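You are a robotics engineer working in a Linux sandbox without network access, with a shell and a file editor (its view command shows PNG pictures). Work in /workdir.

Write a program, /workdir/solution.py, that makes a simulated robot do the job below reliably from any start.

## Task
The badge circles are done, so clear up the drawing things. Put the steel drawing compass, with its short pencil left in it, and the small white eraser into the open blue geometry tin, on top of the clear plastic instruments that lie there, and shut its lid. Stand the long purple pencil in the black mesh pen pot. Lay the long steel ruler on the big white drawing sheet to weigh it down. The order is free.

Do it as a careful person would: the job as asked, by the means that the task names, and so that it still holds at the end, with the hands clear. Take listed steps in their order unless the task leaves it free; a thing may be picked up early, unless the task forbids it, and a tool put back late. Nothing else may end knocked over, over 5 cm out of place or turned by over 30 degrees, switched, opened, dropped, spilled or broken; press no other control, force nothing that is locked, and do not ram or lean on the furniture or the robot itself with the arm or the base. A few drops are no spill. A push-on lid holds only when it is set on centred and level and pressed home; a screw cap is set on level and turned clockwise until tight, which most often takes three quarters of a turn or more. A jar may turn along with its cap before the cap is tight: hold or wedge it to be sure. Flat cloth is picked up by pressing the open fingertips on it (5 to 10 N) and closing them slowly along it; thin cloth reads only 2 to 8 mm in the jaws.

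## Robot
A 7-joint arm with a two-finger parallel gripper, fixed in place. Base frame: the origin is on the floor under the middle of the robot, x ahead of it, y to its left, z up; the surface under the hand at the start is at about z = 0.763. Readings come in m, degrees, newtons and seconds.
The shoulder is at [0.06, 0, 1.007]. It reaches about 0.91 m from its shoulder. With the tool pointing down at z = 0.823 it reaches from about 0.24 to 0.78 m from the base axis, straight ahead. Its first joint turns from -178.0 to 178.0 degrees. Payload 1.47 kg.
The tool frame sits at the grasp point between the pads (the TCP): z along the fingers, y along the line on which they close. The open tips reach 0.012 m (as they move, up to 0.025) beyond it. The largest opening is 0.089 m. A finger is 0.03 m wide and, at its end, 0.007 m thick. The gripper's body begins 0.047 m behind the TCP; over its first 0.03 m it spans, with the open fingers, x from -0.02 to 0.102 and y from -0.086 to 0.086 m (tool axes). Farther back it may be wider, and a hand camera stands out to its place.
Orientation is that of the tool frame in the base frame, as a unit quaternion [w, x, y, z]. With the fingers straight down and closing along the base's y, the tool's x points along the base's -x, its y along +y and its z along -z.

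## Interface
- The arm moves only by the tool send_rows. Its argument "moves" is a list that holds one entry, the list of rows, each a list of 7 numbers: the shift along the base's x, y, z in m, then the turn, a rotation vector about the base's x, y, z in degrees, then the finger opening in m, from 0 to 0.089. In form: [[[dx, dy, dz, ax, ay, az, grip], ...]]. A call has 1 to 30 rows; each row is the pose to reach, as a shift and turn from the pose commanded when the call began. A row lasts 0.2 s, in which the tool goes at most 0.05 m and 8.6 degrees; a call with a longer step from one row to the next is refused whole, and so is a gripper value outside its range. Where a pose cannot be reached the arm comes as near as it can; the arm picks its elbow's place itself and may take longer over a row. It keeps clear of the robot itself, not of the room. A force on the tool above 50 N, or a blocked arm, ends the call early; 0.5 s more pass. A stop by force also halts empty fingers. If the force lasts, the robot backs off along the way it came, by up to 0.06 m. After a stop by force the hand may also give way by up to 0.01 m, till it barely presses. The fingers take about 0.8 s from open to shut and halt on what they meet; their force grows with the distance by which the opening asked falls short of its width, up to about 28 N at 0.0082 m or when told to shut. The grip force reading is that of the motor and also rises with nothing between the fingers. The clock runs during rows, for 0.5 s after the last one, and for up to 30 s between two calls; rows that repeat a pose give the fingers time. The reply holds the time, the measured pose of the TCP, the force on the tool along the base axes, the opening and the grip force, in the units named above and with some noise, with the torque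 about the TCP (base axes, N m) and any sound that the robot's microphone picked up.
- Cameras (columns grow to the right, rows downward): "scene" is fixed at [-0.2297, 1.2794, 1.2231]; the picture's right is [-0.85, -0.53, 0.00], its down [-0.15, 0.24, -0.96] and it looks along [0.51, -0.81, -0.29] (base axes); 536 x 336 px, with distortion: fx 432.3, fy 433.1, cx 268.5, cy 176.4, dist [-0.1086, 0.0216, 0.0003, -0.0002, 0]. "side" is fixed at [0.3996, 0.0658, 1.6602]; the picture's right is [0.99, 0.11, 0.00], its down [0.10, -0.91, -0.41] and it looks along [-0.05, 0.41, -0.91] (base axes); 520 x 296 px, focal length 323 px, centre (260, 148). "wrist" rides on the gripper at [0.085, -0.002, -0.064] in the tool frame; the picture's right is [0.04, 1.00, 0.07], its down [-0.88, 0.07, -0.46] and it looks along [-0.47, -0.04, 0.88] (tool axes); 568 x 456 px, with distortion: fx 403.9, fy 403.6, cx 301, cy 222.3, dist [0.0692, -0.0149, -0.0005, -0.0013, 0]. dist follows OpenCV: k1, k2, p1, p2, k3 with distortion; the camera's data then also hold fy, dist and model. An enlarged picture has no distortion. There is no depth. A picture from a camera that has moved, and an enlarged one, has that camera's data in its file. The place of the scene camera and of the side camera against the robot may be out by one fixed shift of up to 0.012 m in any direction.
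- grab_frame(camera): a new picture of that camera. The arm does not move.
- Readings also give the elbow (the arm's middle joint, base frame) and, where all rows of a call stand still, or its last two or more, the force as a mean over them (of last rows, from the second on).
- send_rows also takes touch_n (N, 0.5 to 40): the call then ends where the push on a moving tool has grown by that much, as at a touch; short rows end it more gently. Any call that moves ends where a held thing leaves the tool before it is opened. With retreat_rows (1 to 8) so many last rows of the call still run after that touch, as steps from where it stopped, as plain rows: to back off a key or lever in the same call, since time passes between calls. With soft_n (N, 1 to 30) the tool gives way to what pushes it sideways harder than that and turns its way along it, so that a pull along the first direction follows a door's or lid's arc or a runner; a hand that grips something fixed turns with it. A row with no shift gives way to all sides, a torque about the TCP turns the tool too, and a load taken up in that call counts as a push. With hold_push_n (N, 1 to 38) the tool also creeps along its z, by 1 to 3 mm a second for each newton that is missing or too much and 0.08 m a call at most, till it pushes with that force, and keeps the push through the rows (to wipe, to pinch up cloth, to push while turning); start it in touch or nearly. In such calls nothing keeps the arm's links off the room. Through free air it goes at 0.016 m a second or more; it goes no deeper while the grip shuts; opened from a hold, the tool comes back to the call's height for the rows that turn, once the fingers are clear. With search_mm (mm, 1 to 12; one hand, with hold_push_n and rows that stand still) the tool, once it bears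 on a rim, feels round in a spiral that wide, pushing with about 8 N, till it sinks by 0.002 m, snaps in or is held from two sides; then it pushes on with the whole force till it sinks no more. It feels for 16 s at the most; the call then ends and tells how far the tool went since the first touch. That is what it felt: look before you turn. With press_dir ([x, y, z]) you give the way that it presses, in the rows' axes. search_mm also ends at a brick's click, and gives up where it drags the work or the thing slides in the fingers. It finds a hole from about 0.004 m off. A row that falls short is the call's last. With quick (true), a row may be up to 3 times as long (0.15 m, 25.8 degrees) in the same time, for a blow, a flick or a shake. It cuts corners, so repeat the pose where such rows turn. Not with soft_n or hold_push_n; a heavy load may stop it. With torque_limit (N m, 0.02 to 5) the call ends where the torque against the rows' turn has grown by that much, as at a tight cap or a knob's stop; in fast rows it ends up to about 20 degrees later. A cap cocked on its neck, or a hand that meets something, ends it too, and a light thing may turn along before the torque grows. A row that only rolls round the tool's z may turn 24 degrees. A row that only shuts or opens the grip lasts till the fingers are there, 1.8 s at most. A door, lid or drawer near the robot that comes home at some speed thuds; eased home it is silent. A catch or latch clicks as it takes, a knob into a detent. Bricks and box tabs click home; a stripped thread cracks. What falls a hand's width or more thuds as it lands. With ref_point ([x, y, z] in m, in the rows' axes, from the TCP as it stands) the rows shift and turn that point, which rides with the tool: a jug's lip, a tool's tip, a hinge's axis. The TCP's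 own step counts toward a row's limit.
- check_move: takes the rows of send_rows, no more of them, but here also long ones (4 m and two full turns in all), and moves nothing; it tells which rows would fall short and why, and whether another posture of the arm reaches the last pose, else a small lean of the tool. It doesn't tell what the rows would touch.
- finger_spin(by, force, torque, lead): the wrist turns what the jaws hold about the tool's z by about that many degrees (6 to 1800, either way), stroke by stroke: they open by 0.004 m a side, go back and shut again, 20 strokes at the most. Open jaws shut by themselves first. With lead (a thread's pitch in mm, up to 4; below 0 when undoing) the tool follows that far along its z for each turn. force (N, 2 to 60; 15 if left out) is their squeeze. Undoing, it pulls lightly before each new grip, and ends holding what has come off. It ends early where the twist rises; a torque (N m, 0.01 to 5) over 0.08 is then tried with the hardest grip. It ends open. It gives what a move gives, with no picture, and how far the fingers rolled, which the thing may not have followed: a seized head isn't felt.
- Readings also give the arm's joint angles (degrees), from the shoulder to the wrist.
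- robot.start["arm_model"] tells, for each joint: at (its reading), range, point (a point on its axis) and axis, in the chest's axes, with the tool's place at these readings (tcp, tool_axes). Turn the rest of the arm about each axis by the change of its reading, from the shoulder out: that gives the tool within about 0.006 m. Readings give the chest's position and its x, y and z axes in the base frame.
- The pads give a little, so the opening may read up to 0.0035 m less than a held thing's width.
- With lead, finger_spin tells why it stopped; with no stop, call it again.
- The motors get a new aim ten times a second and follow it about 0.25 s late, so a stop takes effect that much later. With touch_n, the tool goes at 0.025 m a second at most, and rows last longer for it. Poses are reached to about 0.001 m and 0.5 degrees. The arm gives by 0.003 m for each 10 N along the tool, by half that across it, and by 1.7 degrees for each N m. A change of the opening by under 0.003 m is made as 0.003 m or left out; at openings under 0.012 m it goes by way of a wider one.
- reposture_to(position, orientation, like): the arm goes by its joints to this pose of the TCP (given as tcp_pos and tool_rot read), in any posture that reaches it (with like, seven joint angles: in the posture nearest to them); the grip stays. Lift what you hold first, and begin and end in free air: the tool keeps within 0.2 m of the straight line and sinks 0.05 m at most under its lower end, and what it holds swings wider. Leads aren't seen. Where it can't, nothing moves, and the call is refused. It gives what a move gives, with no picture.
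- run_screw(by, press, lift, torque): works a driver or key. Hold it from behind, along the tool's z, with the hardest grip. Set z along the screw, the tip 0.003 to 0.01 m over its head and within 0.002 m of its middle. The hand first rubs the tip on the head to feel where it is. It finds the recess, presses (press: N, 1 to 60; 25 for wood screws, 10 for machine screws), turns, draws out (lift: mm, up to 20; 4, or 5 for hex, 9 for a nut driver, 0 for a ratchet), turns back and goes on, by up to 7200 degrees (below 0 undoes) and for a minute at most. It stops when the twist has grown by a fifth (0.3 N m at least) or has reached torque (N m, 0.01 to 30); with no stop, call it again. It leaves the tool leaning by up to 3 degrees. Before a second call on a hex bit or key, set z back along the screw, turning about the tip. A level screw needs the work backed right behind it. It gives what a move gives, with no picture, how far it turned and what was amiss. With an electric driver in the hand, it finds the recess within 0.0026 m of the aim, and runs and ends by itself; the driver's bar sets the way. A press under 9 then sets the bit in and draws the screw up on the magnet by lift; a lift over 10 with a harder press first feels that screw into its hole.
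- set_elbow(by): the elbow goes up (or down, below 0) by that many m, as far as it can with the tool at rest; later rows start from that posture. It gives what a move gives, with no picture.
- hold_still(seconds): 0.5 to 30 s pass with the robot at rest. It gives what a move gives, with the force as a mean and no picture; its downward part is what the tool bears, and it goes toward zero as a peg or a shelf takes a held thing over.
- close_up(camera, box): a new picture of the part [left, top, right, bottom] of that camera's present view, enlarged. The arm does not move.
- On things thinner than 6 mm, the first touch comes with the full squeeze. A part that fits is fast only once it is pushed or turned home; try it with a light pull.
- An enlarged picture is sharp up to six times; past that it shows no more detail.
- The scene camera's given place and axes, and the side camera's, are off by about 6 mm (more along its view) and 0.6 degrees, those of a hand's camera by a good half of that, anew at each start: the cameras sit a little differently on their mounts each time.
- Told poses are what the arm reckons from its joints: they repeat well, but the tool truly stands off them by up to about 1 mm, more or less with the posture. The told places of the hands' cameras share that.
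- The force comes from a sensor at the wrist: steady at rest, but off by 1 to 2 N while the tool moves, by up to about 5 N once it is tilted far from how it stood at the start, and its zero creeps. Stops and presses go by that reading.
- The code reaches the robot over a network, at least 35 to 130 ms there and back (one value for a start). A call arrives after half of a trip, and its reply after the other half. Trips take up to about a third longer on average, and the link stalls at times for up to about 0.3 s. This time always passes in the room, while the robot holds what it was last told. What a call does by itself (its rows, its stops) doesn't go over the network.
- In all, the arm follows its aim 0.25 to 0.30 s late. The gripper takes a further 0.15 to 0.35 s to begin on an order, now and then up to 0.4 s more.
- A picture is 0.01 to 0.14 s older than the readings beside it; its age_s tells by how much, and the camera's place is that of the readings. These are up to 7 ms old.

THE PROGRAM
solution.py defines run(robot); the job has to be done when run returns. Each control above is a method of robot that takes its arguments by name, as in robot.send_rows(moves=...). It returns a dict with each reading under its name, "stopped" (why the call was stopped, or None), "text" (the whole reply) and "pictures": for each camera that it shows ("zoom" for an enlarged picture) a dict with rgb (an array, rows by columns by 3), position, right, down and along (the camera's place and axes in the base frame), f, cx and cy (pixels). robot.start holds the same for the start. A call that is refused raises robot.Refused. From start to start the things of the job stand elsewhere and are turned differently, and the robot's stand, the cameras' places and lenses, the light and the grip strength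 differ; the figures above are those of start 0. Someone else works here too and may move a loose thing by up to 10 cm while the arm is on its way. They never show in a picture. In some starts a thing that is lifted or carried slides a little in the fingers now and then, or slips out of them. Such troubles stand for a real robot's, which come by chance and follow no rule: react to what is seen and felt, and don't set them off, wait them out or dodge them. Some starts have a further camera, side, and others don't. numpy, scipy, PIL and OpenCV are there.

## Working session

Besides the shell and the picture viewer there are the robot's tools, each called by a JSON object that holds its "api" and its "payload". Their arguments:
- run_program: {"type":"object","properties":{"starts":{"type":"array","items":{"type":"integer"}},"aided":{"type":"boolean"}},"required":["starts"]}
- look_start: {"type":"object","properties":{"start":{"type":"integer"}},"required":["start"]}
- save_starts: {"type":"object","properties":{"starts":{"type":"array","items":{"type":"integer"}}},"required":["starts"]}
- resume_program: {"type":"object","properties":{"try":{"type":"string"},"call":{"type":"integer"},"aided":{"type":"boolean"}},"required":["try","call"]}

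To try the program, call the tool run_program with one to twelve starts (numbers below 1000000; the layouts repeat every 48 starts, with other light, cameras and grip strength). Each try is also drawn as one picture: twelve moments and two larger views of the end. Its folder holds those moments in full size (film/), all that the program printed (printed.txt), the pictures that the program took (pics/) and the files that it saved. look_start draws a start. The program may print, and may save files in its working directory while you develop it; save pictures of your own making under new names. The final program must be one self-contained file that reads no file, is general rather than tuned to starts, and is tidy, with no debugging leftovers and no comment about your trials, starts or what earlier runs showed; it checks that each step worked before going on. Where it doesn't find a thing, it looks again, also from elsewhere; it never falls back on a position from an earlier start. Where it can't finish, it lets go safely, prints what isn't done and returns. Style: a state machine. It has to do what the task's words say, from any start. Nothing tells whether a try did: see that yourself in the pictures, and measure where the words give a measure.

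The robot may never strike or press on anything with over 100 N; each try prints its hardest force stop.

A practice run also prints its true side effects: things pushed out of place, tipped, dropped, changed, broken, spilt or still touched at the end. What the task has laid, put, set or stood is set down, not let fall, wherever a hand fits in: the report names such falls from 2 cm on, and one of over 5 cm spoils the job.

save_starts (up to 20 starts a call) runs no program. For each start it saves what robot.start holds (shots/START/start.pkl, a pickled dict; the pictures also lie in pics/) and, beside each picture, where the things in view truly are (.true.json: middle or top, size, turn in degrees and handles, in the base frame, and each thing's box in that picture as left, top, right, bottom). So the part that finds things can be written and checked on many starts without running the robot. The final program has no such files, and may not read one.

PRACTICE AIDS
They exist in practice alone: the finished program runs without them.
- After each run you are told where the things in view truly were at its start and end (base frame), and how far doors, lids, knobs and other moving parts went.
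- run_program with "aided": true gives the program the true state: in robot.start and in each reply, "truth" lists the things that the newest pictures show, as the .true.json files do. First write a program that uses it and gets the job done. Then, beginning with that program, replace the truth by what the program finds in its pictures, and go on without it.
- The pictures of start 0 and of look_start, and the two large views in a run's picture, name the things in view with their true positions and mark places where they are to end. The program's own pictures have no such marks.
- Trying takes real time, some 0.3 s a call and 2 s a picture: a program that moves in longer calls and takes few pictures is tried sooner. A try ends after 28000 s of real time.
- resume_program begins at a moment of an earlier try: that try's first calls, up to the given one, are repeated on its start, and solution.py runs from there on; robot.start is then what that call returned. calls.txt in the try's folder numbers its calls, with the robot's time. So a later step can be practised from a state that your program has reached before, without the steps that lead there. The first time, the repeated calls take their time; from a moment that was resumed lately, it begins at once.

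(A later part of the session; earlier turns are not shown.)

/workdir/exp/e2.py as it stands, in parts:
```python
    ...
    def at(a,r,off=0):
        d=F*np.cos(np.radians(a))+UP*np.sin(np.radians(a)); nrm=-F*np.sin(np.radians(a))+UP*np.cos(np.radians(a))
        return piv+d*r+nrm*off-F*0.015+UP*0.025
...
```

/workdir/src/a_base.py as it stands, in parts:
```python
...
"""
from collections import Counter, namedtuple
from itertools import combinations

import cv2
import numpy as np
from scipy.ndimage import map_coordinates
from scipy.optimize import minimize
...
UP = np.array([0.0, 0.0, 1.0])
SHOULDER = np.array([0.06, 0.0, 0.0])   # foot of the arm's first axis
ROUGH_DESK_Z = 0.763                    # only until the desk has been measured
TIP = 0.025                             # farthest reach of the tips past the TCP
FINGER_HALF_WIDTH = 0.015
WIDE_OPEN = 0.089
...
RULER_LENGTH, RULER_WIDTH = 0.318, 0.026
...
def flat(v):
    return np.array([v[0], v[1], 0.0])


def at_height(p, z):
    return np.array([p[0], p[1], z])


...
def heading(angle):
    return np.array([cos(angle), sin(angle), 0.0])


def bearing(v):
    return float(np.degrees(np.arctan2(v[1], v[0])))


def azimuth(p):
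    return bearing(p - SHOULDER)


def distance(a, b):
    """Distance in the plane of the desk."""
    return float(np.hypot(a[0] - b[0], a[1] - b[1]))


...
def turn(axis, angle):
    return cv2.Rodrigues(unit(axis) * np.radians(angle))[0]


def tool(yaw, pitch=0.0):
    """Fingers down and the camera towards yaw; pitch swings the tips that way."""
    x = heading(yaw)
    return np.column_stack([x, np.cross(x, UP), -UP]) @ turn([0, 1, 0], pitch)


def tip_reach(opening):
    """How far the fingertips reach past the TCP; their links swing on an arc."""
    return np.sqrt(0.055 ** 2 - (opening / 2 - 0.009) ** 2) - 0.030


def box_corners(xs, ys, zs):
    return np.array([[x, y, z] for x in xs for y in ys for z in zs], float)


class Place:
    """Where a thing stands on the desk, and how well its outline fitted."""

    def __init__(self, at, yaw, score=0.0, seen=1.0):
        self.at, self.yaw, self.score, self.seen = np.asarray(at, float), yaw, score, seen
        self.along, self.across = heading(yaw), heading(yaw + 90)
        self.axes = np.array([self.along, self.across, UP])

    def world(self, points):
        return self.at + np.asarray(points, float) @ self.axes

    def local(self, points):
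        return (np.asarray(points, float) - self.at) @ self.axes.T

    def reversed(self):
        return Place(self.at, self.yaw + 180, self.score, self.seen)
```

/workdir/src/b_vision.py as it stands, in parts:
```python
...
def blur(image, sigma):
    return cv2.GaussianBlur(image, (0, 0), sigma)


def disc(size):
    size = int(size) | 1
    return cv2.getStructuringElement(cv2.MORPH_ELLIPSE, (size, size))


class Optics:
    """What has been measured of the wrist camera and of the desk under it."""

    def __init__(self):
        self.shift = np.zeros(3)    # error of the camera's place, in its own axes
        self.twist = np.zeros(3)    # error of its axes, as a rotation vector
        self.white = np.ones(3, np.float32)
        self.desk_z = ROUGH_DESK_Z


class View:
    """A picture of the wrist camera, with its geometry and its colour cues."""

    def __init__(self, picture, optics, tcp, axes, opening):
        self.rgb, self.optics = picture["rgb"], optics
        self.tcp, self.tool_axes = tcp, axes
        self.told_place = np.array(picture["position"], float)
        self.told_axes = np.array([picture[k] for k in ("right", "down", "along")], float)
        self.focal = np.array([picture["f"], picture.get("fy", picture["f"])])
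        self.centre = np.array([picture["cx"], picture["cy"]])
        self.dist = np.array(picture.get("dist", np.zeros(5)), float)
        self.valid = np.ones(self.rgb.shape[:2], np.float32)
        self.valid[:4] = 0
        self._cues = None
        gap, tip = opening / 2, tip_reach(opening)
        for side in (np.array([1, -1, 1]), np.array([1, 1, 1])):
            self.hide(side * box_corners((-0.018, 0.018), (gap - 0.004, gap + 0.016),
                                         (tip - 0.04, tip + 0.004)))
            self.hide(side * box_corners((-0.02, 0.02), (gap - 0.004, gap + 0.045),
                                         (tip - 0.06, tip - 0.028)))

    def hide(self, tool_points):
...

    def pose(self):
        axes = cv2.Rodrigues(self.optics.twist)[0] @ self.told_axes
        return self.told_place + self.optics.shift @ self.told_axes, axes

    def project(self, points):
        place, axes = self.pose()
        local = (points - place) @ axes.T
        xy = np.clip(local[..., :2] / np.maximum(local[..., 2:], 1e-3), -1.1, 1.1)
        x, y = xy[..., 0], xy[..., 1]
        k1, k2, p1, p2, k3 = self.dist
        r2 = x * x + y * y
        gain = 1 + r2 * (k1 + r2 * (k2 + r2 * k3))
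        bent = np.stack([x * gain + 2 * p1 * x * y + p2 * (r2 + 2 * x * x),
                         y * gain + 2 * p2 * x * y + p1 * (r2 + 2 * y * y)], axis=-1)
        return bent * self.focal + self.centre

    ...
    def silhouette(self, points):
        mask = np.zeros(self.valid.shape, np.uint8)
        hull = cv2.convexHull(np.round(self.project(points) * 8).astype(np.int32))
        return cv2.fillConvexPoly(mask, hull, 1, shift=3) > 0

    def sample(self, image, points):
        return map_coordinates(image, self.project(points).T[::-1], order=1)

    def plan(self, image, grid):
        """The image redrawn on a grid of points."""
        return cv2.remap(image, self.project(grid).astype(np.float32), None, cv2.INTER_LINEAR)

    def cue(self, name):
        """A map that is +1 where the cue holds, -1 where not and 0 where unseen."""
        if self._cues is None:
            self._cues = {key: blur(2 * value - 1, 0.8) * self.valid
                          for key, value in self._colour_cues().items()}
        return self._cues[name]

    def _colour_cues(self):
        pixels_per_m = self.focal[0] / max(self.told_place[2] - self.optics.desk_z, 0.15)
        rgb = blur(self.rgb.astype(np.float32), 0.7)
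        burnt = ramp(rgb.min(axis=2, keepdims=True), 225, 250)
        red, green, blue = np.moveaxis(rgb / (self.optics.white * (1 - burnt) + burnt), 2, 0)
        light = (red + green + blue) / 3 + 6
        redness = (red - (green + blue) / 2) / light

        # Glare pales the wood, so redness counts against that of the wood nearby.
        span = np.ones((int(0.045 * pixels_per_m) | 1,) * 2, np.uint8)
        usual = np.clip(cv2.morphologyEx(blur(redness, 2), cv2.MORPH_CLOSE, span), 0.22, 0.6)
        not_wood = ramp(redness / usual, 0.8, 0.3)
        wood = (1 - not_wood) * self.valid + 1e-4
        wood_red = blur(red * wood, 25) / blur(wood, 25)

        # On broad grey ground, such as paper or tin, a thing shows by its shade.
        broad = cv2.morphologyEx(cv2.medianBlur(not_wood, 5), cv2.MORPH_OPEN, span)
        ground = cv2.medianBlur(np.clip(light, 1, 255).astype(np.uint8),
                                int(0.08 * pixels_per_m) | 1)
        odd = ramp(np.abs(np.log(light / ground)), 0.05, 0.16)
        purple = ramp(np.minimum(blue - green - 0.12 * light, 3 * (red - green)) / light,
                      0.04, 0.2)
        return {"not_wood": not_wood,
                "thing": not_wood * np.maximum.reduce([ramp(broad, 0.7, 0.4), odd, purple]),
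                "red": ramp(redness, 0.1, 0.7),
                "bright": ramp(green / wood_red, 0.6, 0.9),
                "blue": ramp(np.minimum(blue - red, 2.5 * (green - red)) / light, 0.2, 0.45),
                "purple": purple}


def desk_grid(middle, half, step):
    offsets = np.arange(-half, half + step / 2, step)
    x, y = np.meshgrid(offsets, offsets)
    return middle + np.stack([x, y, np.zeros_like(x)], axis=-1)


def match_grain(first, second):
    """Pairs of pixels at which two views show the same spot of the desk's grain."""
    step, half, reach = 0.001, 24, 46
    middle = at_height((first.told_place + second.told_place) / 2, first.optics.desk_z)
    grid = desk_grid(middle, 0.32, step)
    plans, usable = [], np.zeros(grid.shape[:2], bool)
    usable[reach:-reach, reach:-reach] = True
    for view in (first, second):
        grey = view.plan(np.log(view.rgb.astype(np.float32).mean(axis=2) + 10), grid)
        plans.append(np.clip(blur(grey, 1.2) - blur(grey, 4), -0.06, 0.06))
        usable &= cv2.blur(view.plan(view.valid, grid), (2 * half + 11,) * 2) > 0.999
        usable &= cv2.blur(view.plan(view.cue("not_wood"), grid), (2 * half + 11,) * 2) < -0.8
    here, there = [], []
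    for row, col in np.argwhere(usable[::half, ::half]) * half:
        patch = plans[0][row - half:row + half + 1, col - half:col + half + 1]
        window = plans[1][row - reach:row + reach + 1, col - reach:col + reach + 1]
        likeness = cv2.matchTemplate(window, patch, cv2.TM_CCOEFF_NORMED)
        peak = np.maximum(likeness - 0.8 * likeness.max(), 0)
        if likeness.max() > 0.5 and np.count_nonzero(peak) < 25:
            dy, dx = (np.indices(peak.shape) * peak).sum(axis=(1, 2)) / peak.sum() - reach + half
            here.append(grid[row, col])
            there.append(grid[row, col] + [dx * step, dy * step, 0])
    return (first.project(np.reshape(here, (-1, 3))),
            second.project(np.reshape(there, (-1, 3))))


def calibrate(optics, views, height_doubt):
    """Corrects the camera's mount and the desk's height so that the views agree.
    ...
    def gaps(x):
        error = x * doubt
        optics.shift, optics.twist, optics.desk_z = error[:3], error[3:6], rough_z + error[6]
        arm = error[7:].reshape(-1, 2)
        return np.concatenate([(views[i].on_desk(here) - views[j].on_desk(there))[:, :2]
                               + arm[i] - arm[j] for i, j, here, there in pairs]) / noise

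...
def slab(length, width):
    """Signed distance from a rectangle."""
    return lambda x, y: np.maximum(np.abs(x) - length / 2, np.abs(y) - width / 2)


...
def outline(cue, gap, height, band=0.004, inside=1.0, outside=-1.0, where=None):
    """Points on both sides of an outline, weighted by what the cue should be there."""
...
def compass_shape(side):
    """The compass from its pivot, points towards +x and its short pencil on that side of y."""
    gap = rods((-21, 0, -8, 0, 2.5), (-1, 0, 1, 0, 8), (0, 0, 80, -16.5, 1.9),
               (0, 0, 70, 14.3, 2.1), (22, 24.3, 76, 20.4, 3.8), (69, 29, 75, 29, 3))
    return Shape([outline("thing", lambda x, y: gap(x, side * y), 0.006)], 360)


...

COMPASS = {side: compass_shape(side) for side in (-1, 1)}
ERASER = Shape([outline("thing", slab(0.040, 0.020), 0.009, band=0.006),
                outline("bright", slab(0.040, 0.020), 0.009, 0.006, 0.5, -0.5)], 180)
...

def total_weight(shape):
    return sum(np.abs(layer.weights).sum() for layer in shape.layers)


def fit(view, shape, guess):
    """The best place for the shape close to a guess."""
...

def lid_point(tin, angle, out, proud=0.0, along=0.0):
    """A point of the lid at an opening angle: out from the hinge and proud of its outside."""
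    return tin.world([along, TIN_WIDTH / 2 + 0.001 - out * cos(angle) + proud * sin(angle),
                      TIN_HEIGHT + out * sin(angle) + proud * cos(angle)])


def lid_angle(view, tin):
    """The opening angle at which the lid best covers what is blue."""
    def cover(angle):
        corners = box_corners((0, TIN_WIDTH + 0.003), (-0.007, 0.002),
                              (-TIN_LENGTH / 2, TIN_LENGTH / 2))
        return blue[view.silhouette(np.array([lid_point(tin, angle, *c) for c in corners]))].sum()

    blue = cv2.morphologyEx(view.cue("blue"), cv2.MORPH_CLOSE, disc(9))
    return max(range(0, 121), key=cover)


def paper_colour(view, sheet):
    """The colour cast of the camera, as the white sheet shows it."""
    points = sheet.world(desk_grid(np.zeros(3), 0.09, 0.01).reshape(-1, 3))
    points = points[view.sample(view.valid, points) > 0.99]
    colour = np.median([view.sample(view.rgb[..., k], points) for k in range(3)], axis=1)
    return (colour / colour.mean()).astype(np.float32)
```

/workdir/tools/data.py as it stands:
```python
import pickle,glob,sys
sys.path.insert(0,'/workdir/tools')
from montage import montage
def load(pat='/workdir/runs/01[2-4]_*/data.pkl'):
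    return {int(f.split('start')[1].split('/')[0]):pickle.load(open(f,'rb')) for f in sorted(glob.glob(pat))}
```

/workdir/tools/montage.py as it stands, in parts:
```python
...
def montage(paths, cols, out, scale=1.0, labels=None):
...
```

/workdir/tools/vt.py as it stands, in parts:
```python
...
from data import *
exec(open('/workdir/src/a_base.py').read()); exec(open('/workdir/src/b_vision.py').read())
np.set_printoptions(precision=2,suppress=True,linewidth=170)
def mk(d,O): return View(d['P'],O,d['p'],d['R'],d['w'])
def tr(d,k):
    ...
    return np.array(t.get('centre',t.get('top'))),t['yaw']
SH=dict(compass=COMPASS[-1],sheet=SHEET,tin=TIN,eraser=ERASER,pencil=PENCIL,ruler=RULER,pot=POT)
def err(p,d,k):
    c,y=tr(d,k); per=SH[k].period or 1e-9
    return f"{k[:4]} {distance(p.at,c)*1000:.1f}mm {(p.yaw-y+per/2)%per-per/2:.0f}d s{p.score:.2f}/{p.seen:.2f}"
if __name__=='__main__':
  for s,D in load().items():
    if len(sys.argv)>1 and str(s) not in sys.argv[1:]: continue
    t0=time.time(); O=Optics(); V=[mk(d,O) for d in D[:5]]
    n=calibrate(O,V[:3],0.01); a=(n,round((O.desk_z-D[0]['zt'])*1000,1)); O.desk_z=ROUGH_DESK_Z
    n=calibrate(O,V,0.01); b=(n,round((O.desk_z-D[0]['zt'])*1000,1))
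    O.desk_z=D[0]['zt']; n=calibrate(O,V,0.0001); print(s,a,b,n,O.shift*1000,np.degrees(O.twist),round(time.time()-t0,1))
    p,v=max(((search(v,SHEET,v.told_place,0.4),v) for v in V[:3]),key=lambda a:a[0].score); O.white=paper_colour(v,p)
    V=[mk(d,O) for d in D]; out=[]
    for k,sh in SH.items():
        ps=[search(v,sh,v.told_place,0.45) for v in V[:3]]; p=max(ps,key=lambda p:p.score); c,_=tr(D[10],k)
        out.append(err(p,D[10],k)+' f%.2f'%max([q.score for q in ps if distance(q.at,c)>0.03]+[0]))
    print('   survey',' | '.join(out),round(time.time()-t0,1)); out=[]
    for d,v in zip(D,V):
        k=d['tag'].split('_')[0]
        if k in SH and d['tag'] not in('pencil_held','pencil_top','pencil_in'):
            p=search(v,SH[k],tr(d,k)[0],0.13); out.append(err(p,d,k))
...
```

```bash
cd /workdir && cp -r src src_old && python3 - <<'E'
s=open('src/a_base.py').read()
a=s.index('class Place:')
s=s[:a]+'''class Place:
    """Where a thing lies on the desk and, if it was seen, how well its shape fitted."""

    def __init__(self, at, yaw, shape=None, score=0.0, seen=1.0):
        self.at, self.yaw = np.asarray(at, float), yaw
        self.shape, self.score, self.seen = shape, score, seen
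        self.along, self.across = heading(yaw), heading(yaw + 90)
        self.axes = np.array([self.along, self.across, UP])

    def world(self, points):
        return self.at + np.asarray(points, float) @ self.axes

    def local(self, points):
        return (np.asarray(points, float) - self.at) @ self.axes.T

    def body(self):
        """Points just inside the thing's outline."""
        layer = self.shape.layers[0]
        return self.world(layer.points[layer.weights > 0])


class Pose(namedtuple("Pose", "tcp axes")):
    """A pose of the tool; the columns of axes are its x, y and z."""

    def world(self, points):
        return self.tcp + np.asarray(points, float) @ self.axes.T

    def local(self, points):
        return (np.asarray(points, float) - self.tcp) @ self.axes

    def shifted(self, shift):
        return Pose(self.tcp + shift, self.axes)

    def raised(self, height):
        return self.shifted(UP * height)

    def turned(self, centre, axis, angle):
        rotation = turn(axis, angle)
        return Pose(centre + rotation @ (self.tcp - centre), rotation @ self.axes)

    def carried(self, start, goal):
        """The pose that goes along with a thing from one place to another."""
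        return self.turned(start.at, UP, goal.yaw - start.yaw).shifted(goal.at - start.at)


def pose_with(tool_point, point, axes):
    """The pose with these axes that puts a point of the tool at a point of the room."""
    return Pose(point - axes @ np.asarray(tool_point, float), axes)


class Setback(Exception):
    """A step did not go as it should."""


'''
s=s.replace("from collections import Counter, namedtuple\nfrom itertools import combinations\n","import heapq\nfrom collections import Counter, namedtuple\nfrom itertools import combinations, islice, product\n")
s=s.replace("from scipy.ndimage import map_coordinates","from scipy.ndimage import distance_transform_edt, map_coordinates, maximum_filter1d")
s=s.replace("""TIP = 0.025                             # farthest reach of the tips past the TCP
""","""CAMERA = (0.085, 0.0, -0.064)           # about where it sits in the tool frame
""")
s=s.replace("""    return np.array([[x, y, z] for x in xs for y in ys for z in zs], float)""","""    return np.array(list(product(xs, ys, zs)), float)""").replace("box_corners","lattice")
open('src/a_base.py','w').write(s)

s=open('src/b_vision.py').read().replace("box_corners","lattice")
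s=s.replace('''    def __init__(self, picture, optics, tcp, axes, opening):
        self.rgb, self.optics = picture["rgb"], optics
        self.tcp, self.tool_axes = tcp, axes
''','''    def __init__(self, picture, optics, pose, opening):
        self.rgb, self.optics = picture["rgb"], optics
''')
a=s.index("        gap, tip = opening / 2"); b=s.index("    def pose(self):")
s=s[:a]+'''        gap, tip = opening / 2, tip_reach(opening)
        pad = lattice((-0.018, 0.018), (gap - 0.004, gap + 0.016), (tip - 0.04, tip + 0.004))
        link = lattice((-0.02, 0.02), (gap - 0.004, gap + 0.045), (tip - 0.06, tip - 0.028))
        for part, side in product((pad, link), (-1, 1)):
            self.valid[self.silhouette(pose.world(part * [1, side, 1]))] = 0

'''+s[b:]
s=s.replace("def pose(self):","def camera(self):").replace("self.pose()","self.camera()")
a=s.index("def total_weight"); b=s.index("def lid_point")
s=s[:a]+'''def fit(views, guess):
    """The best place for a shape close to a guess."""
    layers = guess.shape.layers

    def moved(x):
        return Place(guess.at + flat(x) * 0.003, guess.yaw + 2 * x[2], guess.shape)

    def witnesses(points):
        return sum(view.sample(view.valid, points) for view in views)

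    def misfit(x):
        place = moved(x)
        return -sum(view.sample(view.cue(layer.cue), place.world(layer.points)) @ share
                    for layer, share in zip(layers, shares) for view in views)

    whole = sum(np.abs(layer.weights).sum() for layer in layers)
    counts = [witnesses(guess.world(layer.points)) for layer in layers]
    shares = [layer.weights / whole * (count > 0.5) / np.maximum(count, 1)
              for layer, count in zip(layers, counts)]
    best = minimize(misfit, np.zeros(3), method="Nelder-Mead",
                    options={"initial_simplex": np.vstack([np.zeros(3), np.eye(3)]),
                             "xatol": 0.03, "fatol": 1e-3})
    place = moved(best.x)
    place.score = -best.fun
    place.seen = sum(np.abs(share) @ count for share, count in zip(shares, counts))
    return place


def search(views, shape, middle, radius, avoid=()):
    """The best place for a shape within a radius of a point, at any turn."""
    size = max(np.hypot(*layer.points[:, :2].T).max() for layer in shape.layers)
    step = 0.002 if size < 0.1 else 0.003
    half = int(size / step) + 2
    grid = desk_grid(middle, radius + size, step)
    plans = [mosaic(views, layer.cue, grid + UP * layer.points[0, 2]) for layer in shape.layers]
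    allowed = np.linalg.norm(grid - middle, axis=-1) <= radius
    for point in avoid:
        allowed &= np.linalg.norm(grid - point, axis=-1) > 0.08
    guesses = []
    for yaw in np.arange(0, max(shape.period, 1), min(10, np.degrees(2.2 * step / size))):
        score = np.zeros(allowed.shape, np.float32)
        for layer, plan in zip(shape.layers, plans):
            cells = np.round(Place(np.zeros(3), yaw).world(layer.points) / step).astype(int) + half
            kernel = np.zeros((2 * half + 1,) * 2, np.float32)
            np.add.at(kernel, (cells[:, 1], cells[:, 0]), layer.weights)
            score += cv2.filter2D(plan, -1, kernel, borderType=cv2.BORDER_CONSTANT)
        _, top, _, (col, row) = cv2.minMaxLoc(score, allowed.astype(np.uint8))
        guesses.append(Place(grid[row, col], yaw, shape, top))
    guesses.sort(key=lambda place: -place.score)
    return best_of(fit(views, guess) for guess in guesses[:3])


def best_of(places):
    return max(places, key=lambda place: place.score)


'''+s[b:]
s=s.replace('''def match_grain(''','''def mosaic(views, cue, grid):
    """A cue on a grid of points, averaged over the views that show them."""
    count = sum(view.plan(view.valid, grid) for view in views)
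    return sum(view.plan(view.cue(cue), grid) for view in views) / np.maximum(count, 1)


def match_grain(''')
s=s.replace("COMPASS = {side: compass_shape(side) for side in (-1, 1)}\n","")
a=s.index("def paper_colour")
s=s[:a]+'''def paper_colour(views):
    """The colour cast of the camera, as the brightest broad white patch shows it."""
    pixels = np.concatenate([view.rgb for view in views])
    whiteness = cv2.erode(cv2.blur(pixels, (5, 5)).min(axis=2), np.ones((61, 61), np.uint8))
    colour = np.median(pixels[whiteness >= 0.85 * whiteness.max()], axis=0)
    return (colour / colour.mean()).astype(np.float32)


def desk_edge(views, desk_z):
    """The desk's near edge, as a place on it whose x axis points into the desk."""
    step = 0.001
    depths, offsets = np.arange(0.1, 0.55, step), np.arange(-0.4, 0.4, 0.008)
    cells = lattice(depths, offsets, [0]).reshape(len(depths), -1, 3)

    def sharpest_step(yaw):
        grid = Place(UP * desk_z, yaw).world(cells)
        count = sum(view.plan(view.valid, grid) for view in views).sum(axis=1)
        red = sum(view.plan(view.cue("red") + view.valid, grid) for view in views).sum(axis=1)
        red /= 2 * np.maximum(count, 10)
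        # No wood may show in a broad band on the robot's side of the edge.
        band = np.lib.stride_tricks.sliding_window_view(red, 70)
        rise = band[:, 64:].mean(axis=1) - band[:, :63].max(axis=1)
        halfway = (band[rise.argmax(), 64:].mean() + band[rise.argmax(), :55].mean()) / 2
        depth = depths[rise.argmax() + np.argmax(band[rise.argmax()] > halfway)]
        return Place(UP * desk_z + heading(yaw) * depth, yaw, score=rise.max())

    ahead = bearing(sum(view.told_place for view in views))
    rough = best_of(map(sharpest_step, ahead + np.arange(-45, 46, 1.5)))
    return best_of(map(sharpest_step, rough.yaw + np.arange(-1.2, 1.3, 0.2)))


class Room:
    """A map of the desk that tells how far a point is from anything but bare wood."""

    STEP = 0.003

    def __init__(self, views, edge, ruler=None):
        """A ruler, if given, is left out of the map, as is the air before the edge."""
        self.grid = desk_grid(edge.at, 0.75, self.STEP)
        taken = np.min([view.plan(view.cue("not_wood"), self.grid) for view in views], axis=0) >= 0
        taken &= edge.local(self.grid)[..., 0] > 0.005
        if ruler:
            x, y, _ = np.moveaxis(ruler.local(self.grid), 2, 0)
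            taken &= slab(RULER_LENGTH, RULER_WIDTH)(x, y) > 0.005
        self.gaps = distance_transform_edt(~taken) * self.STEP

    def around(self, points):
        cells = (points - self.grid[0, 0])[..., 1::-1] / self.STEP
        return map_coordinates(self.gaps, np.moveaxis(cells, -1, 0), order=1)


'''
open('src/b_vision.py','w').write(s)
s=open('tools/vt.py').read()
s=s[:s.index("if __name__")].replace("View(d['P'],O,d['p'],d['R'],d['w'])","View(d['P'],O,Pose(d['p'],d['R']),d['w'])").replace("COMPASS[-1]","compass_shape(-1)")+'''if __name__=='__main__':
  ims=[]
  for s,D in load().items():
    if len(sys.argv)>1 and str(s) not in sys.argv[1:]: continue
    t0=time.time(); O=Optics(); V=[mk(d,O) for d in D]; O.white=paper_colour(V[:3])
    O.desk_z=D[0]['zt']; n=calibrate(O,V[:5],0.0005); print(s,n,O.white,O.shift*1000,np.degrees(O.twist),round(time.time()-t0,1))
    e=desk_edge(V[:3],O.desk_z); dr=D[-1]['truth'].get('left table drawer')
    print('   edge',e.yaw,e.at@e.along,e.score,dr and (bearing(-np.array(dr['axis'])),np.array(dr['handles'][0])@e.along),round(time.time()-t0,1))
    r=Room(V[:3],e); ims.append(cv2.applyColorMap(np.clip(r.gaps[::-1]/0.12*215+40*(r.gaps[::-1]>0),0,255).astype(np.uint8),cv2.COLORMAP_INFERNO))
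    out=[]
    for k,sh in SH.items():
        c=at_height(SHOULDER+heading(48)*0.5,O.desk_z)
        p=search(V[:3],sh,c,0.6); out.append(err(p,D[10],k)+' f%.2f'%search(V[:3],sh,c,0.6,[p.at]).score)
    print('   survey',' | '.join(out),round(time.time()-t0,1))
  montage(ims,3,'/workdir/tmp/m.png')
'''
open('tools/vt.py','w').write(s)
E
cd tools && time python3 vt.py
```

```text
1 432 [1.   0.99 1.01] [ 0.74 -1.29 -0.39] [ 0.15 -0.21  0.32] 2.4
   edge 46.13107209535081 0.3380000000000002 0.37785828 (46.2188752351313, np.float64(0.3400625883207392)) 3.3
   survey comp 1.3mm -0d s0.60/1.00 f0.36 | shee 1.1mm 0d s0.91/1.00 f0.50 | tin 2.0mm 1d s0.57/1.00 f0.40 | eras 1.4mm -1d s0.75/1.00 f0.55 | penc 3.5mm -0d s0.66/1.00 f0.58 | rule 0.9mm -0d s0.74/1.00 f0.90 | pot 1.3mm 0d s0.59/1.00 f0.29 27.6
10 568 [1.05 1.   0.94] [ 0.49  1.13 -2.07] [0.12 0.12 0.08] 2.1
   edge 42.168631386981815 0.3170000000000001 0.43370968 (42.15786211634434, np.float64(0.32152231533138637)) 3.0
   survey comp 1.2mm 0d s0.52/1.00 f0.32 | shee 0.5mm 0d s0.91/1.00 f0.83 | tin 1.3mm 0d s0.75/1.00 f0.91 | eras 0.3mm -0d s0.64/1.00 f0.62 | penc 10.0mm 0d s0.69/1.00 f0.59 | rule 1.6mm -0d s0.72/1.00 f0.90 | pot 0.7mm 0d s0.42/1.00 f0.30 27.9
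3 363 [0.95 1.01 1.04] [-3.4 -2.1  3.7] [-0.19  0.06 -0.59] 2.0
   edge 50.6939501296208 0.39200000000000024 0.47749856 None 2.8
   survey comp 1.8mm 0d s0.64/1.00 f0.41 | shee 1.3mm -0d s0.72/0.79 f0.40 | tin 1.7mm 1d s0.65/1.00 f0.48 | eras 1.6mm -1d s0.82/1.00 f0.57 | penc 9.6mm 0d s0.78/1.00 f0.82 | rule 1.4mm 0d s0.80/1.00 f0.89 | pot 0.7mm -0d s0.57/1.00 f0.31 27.5
5 521 [0.9  1.02 1.08] [-0.67 -3.1   0.23] [ 0.13 -0.14 -0.03] 2.3
   edge 40.053658384028395 0.38000000000000017 0.5562202 (39.732302871955774, np.float64(0.3838084505235179)) 3.2
   survey comp 1.9mm -0d s0.60/1.00 f0.42 | shee 0.5mm -0d s0.72/0.79 f0.38 | tin 1.5mm -0d s0.58/1.00 f0.33 | eras 0.9mm 0d s0.79/1.00 f0.63 | penc 6.1mm -0d s0.81/1.00 f0.87 | rule 0.8mm 0d s0.78/1.00 f0.99 | pot 0.1mm 0d s0.51/1.00 f0.33 28.0
7 655 [0.97 1.01 1.02] [-2.63  0.61 -4.79] [0.08 0.1  0.  ] 2.2
   edge 50.99953844415901 0.3300000000000002 0.49617216 None 3.2
   survey comp 1.0mm 0d s0.55/1.00 f0.36 | shee 2.6mm -0d s0.90/1.00 f0.49 | tin 1.6mm 0d s0.73/1.00 f0.41 | eras 1.9mm -1d s0.76/1.00 f0.58 | penc 7.8mm 0d s0.80/1.00 f0.92 | rule 1.1mm -0d s0.68/1.00 f0.82 | pot 1.3mm -0d s0.60/1.00 f0.27 27.8
8 473 [0.97 1.01 1.01] [ 4.   -0.1   3.24] [-0.07  0.43  0.19] 2.1
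   edge 39.741250571401125 0.3810000000000002 0.4765641 (39.732302871955774, np.float64(0.38422043681018603)) 3.0
   survey comp 0.6mm 0d s0.60/1.00 f0.40 | shee 1.4mm -0d s0.64/0.70 f0.34 | tin 0.6mm -0d s0.79/1.00 f0.47 | eras 0.2mm 1d s0.82/1.00 f0.59 | penc 8.7mm 0d s0.78/1.00 f0.87 | rule 1.2mm 0d s0.76/1.00 f0.87 | pot 0.9mm 0d s0.52/1.00 f0.29 28.0
real	2m47.815s
user	2m40.141s
sys	0m5.544s
```

View /workdir/tmp/m.png

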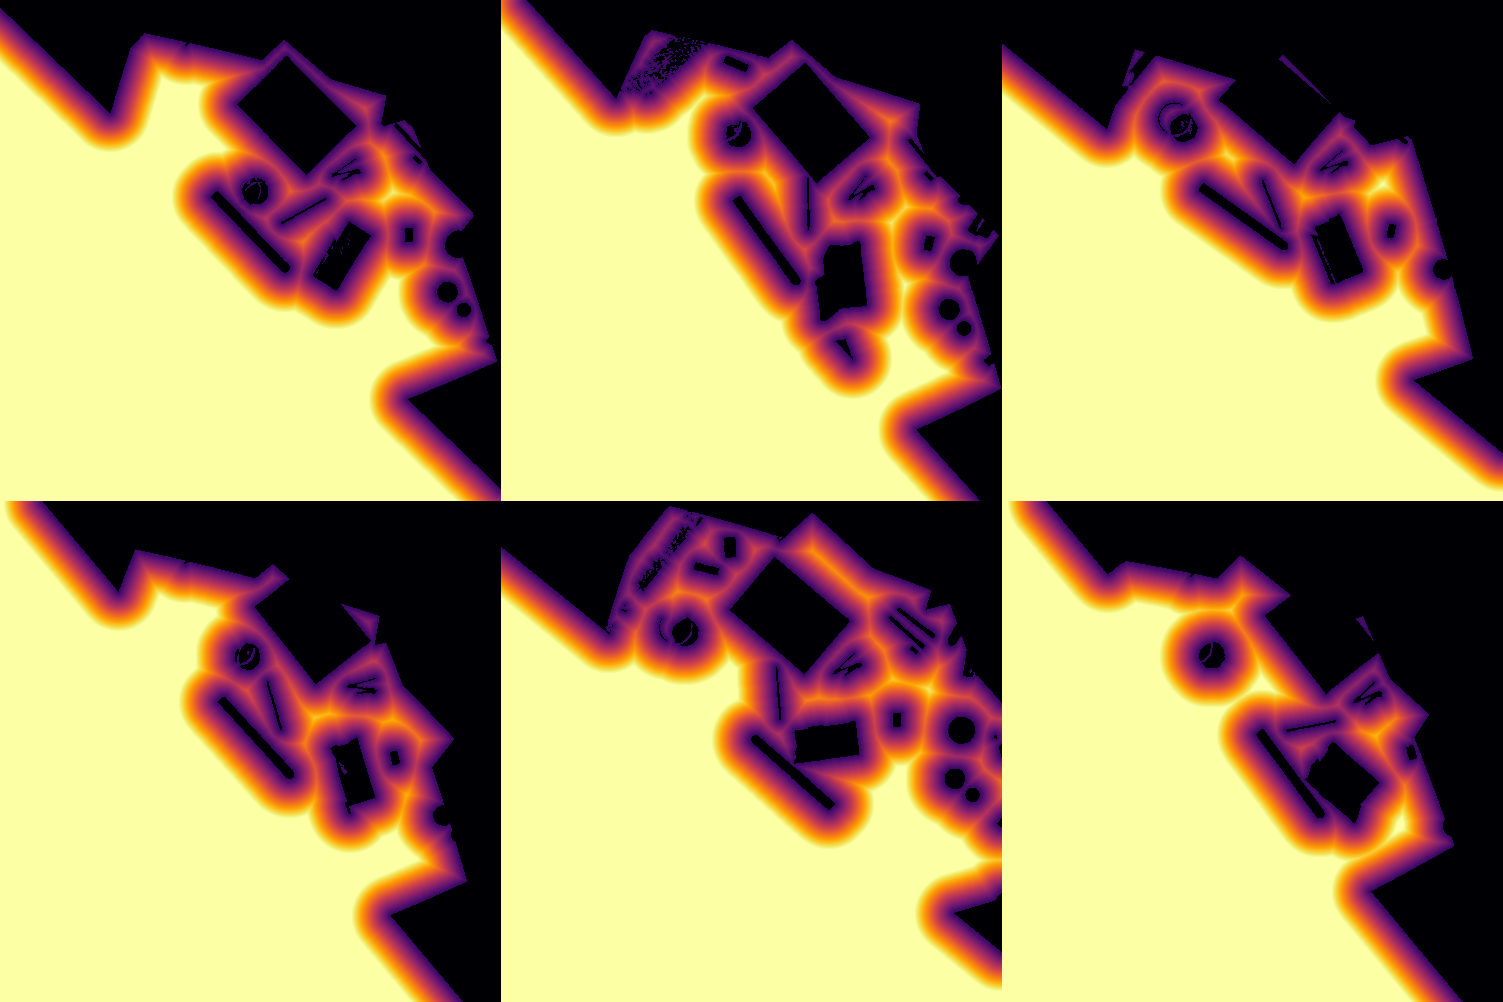

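```bash
cd /workdir && python3 - <<'E'
s=open('src/b_vision.py').read()
a=s.index("def fit("); b=s.index("def search(")
s=s[:a]+'''def fit(views, guess):
    """The best place for a shape close to a guess."""
    layers = guess.shape.layers
    whole = sum(np.abs(layer.weights).sum() for layer in layers)

    def moved(x):
        place = Place(guess.at + flat(x) * 0.003, guess.yaw + 2 * x[2], guess.shape, seen=0.0)
        for layer in layers:
            cue, seen = mosaic(views, layer.cue, place.world(layer.points[None]))
            place.score += cue[0] @ layer.weights / whole
            place.seen += seen[0] @ np.abs(layer.weights) / whole
        return place

    options = {"initial_simplex": np.vstack([np.zeros(3), np.eye(3)]), "xatol": 0.04, "fatol": 1e-3}
    return moved(minimize(lambda x: -moved(x).score, np.zeros(3), method="Nelder-Mead",
                          options=options).x)


'''+s[b:]
s=s.replace("plans = [mosaic(views, layer.cue, grid + UP * layer.points[0, 2]) for layer in shape.layers]","plans = [mosaic(views, layer.cue, grid + UP * layer.points[0, 2])[0] for layer in shape.layers]")
a=s.index("def mosaic("); b=s.index("def match_grain(")
s=s[:a]+'''def mosaic(views, cue, grid):
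    """A cue on a grid of points, averaged over the views, and which of the points are seen."""
    total, count = np.moveaxis(sum(view.plan(view.cue(cue), grid) for view in views), 2, 0)
    return total / np.maximum(count, 1), np.minimum(count, 1)


'''+s[b:]
a=s.index("    def sample("); b=s.index("    def plan(")
s=s[:a]+s[b:]
a=s.index("    def cue("); b=s.index("    def _colour_cues(")
s=s[:a]+'''    def cue(self, name):
        """Two channels: +1 where the cue holds, -1 where not, 0 where unseen; and what is seen."""
        if self._cues is None:
            self._cues = {key: np.dstack([blur(2 * value - 1, 0.8) * self.valid, self.valid])
                          for key, value in self._colour_cues().items()}
        return self._cues[name]

'''+s[b:]
s=s.replace('''        usable &= cv2.blur(view.plan(view.valid, grid), (2 * half + 11,) * 2) > 0.999
        usable &= cv2.blur(view.plan(view.cue("not_wood"), grid), (2 * half + 11,) * 2) < -0.8
''','''        nearby = cv2.blur(view.plan(view.cue("not_wood"), grid), (2 * half + 11,) * 2)
        usable &= (nearby[..., 0] < -0.8) & (nearby[..., 1] > 0.999)
''')
s=s.replace('cv2.morphologyEx(view.cue("blue"), cv2.MORPH_CLOSE, disc(9))','cv2.morphologyEx(view.cue("blue")[..., 0], cv2.MORPH_CLOSE, np.ones((9, 9), np.uint8))')
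a=s.index("def disc("); b=s.index("class Optics")
s=s[:a]+s[b:]
s=s.replace('''        grid = Place(UP * desk_z, yaw).world(cells)
        count = sum(view.plan(view.valid, grid) for view in views).sum(axis=1)
        red = sum(view.plan(view.cue("red") + view.valid, grid) for view in views).sum(axis=1)
        red /= 2 * np.maximum(count, 10)
''','''        cue, seen = mosaic(views, "red", Place(UP * desk_z, yaw).world(cells))
        red = (cue + seen).sum(axis=1) / (2 * np.maximum(seen.sum(axis=1), 10))
''')
s=s.replace('''        taken = np.min([view.plan(view.cue("not_wood"), self.grid) for view in views], axis=0) >= 0
''','''        taken = np.all([mosaic([view], "not_wood", self.grid)[0] >= 0 for view in views], axis=0)
''')
s=s.replace("allowed &= np.linalg.norm(grid - point, axis=-1) > 0.08","allowed &= np.linalg.norm(grid - point, axis=-1) > 0.1")
open('src/b_vision.py','w').write(s)
E
cat > src/c_arm.py <<'E'
# ----------------------------------------------------------------------- arm

def hand_points(opening):
    """Points on the outside of the hand, in the tool frame: tips, links, camera, box and body."""
    gap = opening / 2
    return np.vstack([
        lattice((-0.015, 0.015), (-gap - 0.007, gap + 0.007), [tip_reach(opening)]),
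        lattice((-0.02, 0.02), (-gap - 0.046, -gap - 0.02, gap + 0.02, gap + 0.046), [-0.035]),
        lattice((0.06, 0.105), (-0.045, 0, 0.045), (-0.047, -0.09)),
        lattice([-0.055], (-0.04, 0, 0.04), (-0.075, -0.115)),
        lattice((-0.045, 0.045), (-0.045, 0.045), (-0.16, -0.2, -0.24))])


def swing(start, goal):
    """Poses that lead round the arm's first axis and keep the wrist off its stop."""
    def polar(pose):
        angle = azimuth(pose.tcp)
        attitude = Rotation.from_matrix(turn(UP, -angle) @ pose.axes @ tool(0).T)
        return np.array([angle, distance(pose.tcp, SHOULDER), pose.tcp[2],
                         *attitude.as_euler("XYZ", degrees=True)])

    def pose_of(angle, radius, z, *attitude):
        rotation = Rotation.from_euler("XYZ", attitude, degrees=True).as_matrix()
        return Pose(SHOULDER + heading(angle) * radius + UP * z,
                    turn(UP, angle) @ rotation @ tool(0))

    first, last = polar(start), polar(goal)
    count = max(np.linalg.norm(goal.tcp - start.tcp) / 0.025, np.abs(last - first).max() / 6)
    return [pose_of(*values) for values in np.linspace(first, last, int(count) + 2)]


def between(start, goal):
    """The shift and the turn, as a rotation vector, that lead from one pose to another."""
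    spin = Rotation.from_matrix(goal.axes @ start.axes.T).as_rotvec(degrees=True)
    return goal.tcp - start.tcp, spin


class Arm:
    """Moves the tool through poses and keeps the newest readings."""

    def __init__(self, robot):
        self.robot, self.grip = robot, WIDE_OPEN
        self._note(robot.start)

    def _note(self, reply):
        axes = Rotation.from_quat(np.roll(reply["tool_rot"], -1)).as_matrix()
        self.pose = Pose(np.array(reply["tcp_pos"], float), axes)
        self.opening, self.force = reply["grip_width"], np.array(reply["force"], float)
        self.joints = list(reply["joint angles"])
        self.stopped = reply.get("stopped") or ""
        self.heard_click = "click" in reply.get("text", "")

    def _row(self, pose):
        return [float(value) for value in (*np.concatenate(between(self.pose, pose)), self.grip)]

    def _send(self, poses, step, **stops):
        path = [self.pose]
        for goal in poses:
            start = path[-1]
            shift, spin = between(start, goal)
            count = int(max(np.linalg.norm(shift) / step, np.linalg.norm(spin) / 7.5)) + 1
            path += [Pose(start.tcp + shift * part,
                          Rotation.from_rotvec(spin * part, degrees=True).as_matrix() @ start.axes)
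                     for part in np.arange(1, count + 1) / count]
        for first in range(1, len(path), 30):
            if not self.is_at(path[first - 1], 0.008, 1.0):
                return
            rows = [self._row(pose) for pose in path[first:first + 30]]
            self._note(self.robot.send_rows(moves=[rows], **stops))
            if self.stopped:
                return

    def is_at(self, pose, slack, angle_slack):
        shift, spin = between(self.pose, pose)
        return np.linalg.norm(shift) < slack and np.linalg.norm(spin) < angle_slack

    def move(self, *poses, step=0.04, **stops):
        """Goes through the poses in straight lines, by at most a step in each row."""
        self._send(poses, step, **stops)
        if self.stopped or not self.is_at(poses[-1], 0.008, 4):
            raise Setback(f"the arm did not get there: {self.stopped or 'out of reach'}")

    def feel_down(self, depth, force, step=0.001):
        """Lowers the tool slowly until it pushes with that force; tells whether it does."""
        self._send([self.pose.raised(-depth)], step, touch_n=force)
        return "force" in self.stopped

    def rise(self, height, step=0.01):
        self._send([self.pose.raised(height)], step)

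    def set_grip(self, opening):
        self.grip = opening
        self._send([self.pose], 1)

    def reaches(self, *poses):
        """Whether the arm can swing to the first pose and go on through the others."""
        route = swing(self.pose, poses[0])[5::8] + list(poses)
        return "would fall short" not in self.robot.check_move(moves=[list(map(self._row, route))])

    def straighten(self):
        """Undoes the twist that the upper arm gathers on its way; the tool keeps its pose."""
        if abs(self.joints[2]) + abs(self.joints[4]) > 20:
            quaternion = np.roll(Rotation.from_matrix(self.pose.axes).as_quat(), 1)
            self._note(self.robot.reposture_to(
                position=self.pose.tcp.tolist(), orientation=quaternion.tolist(),
                like=[azimuth(self.pose.tcp), 0, 0, 100, 0, 60, 0]))

    def picture(self):
        self._send([self.pose] * 2, 1)
        return self.robot.grab_frame(camera="wrist")["pictures"]["wrist"]


E
```

```text
(no output)
```

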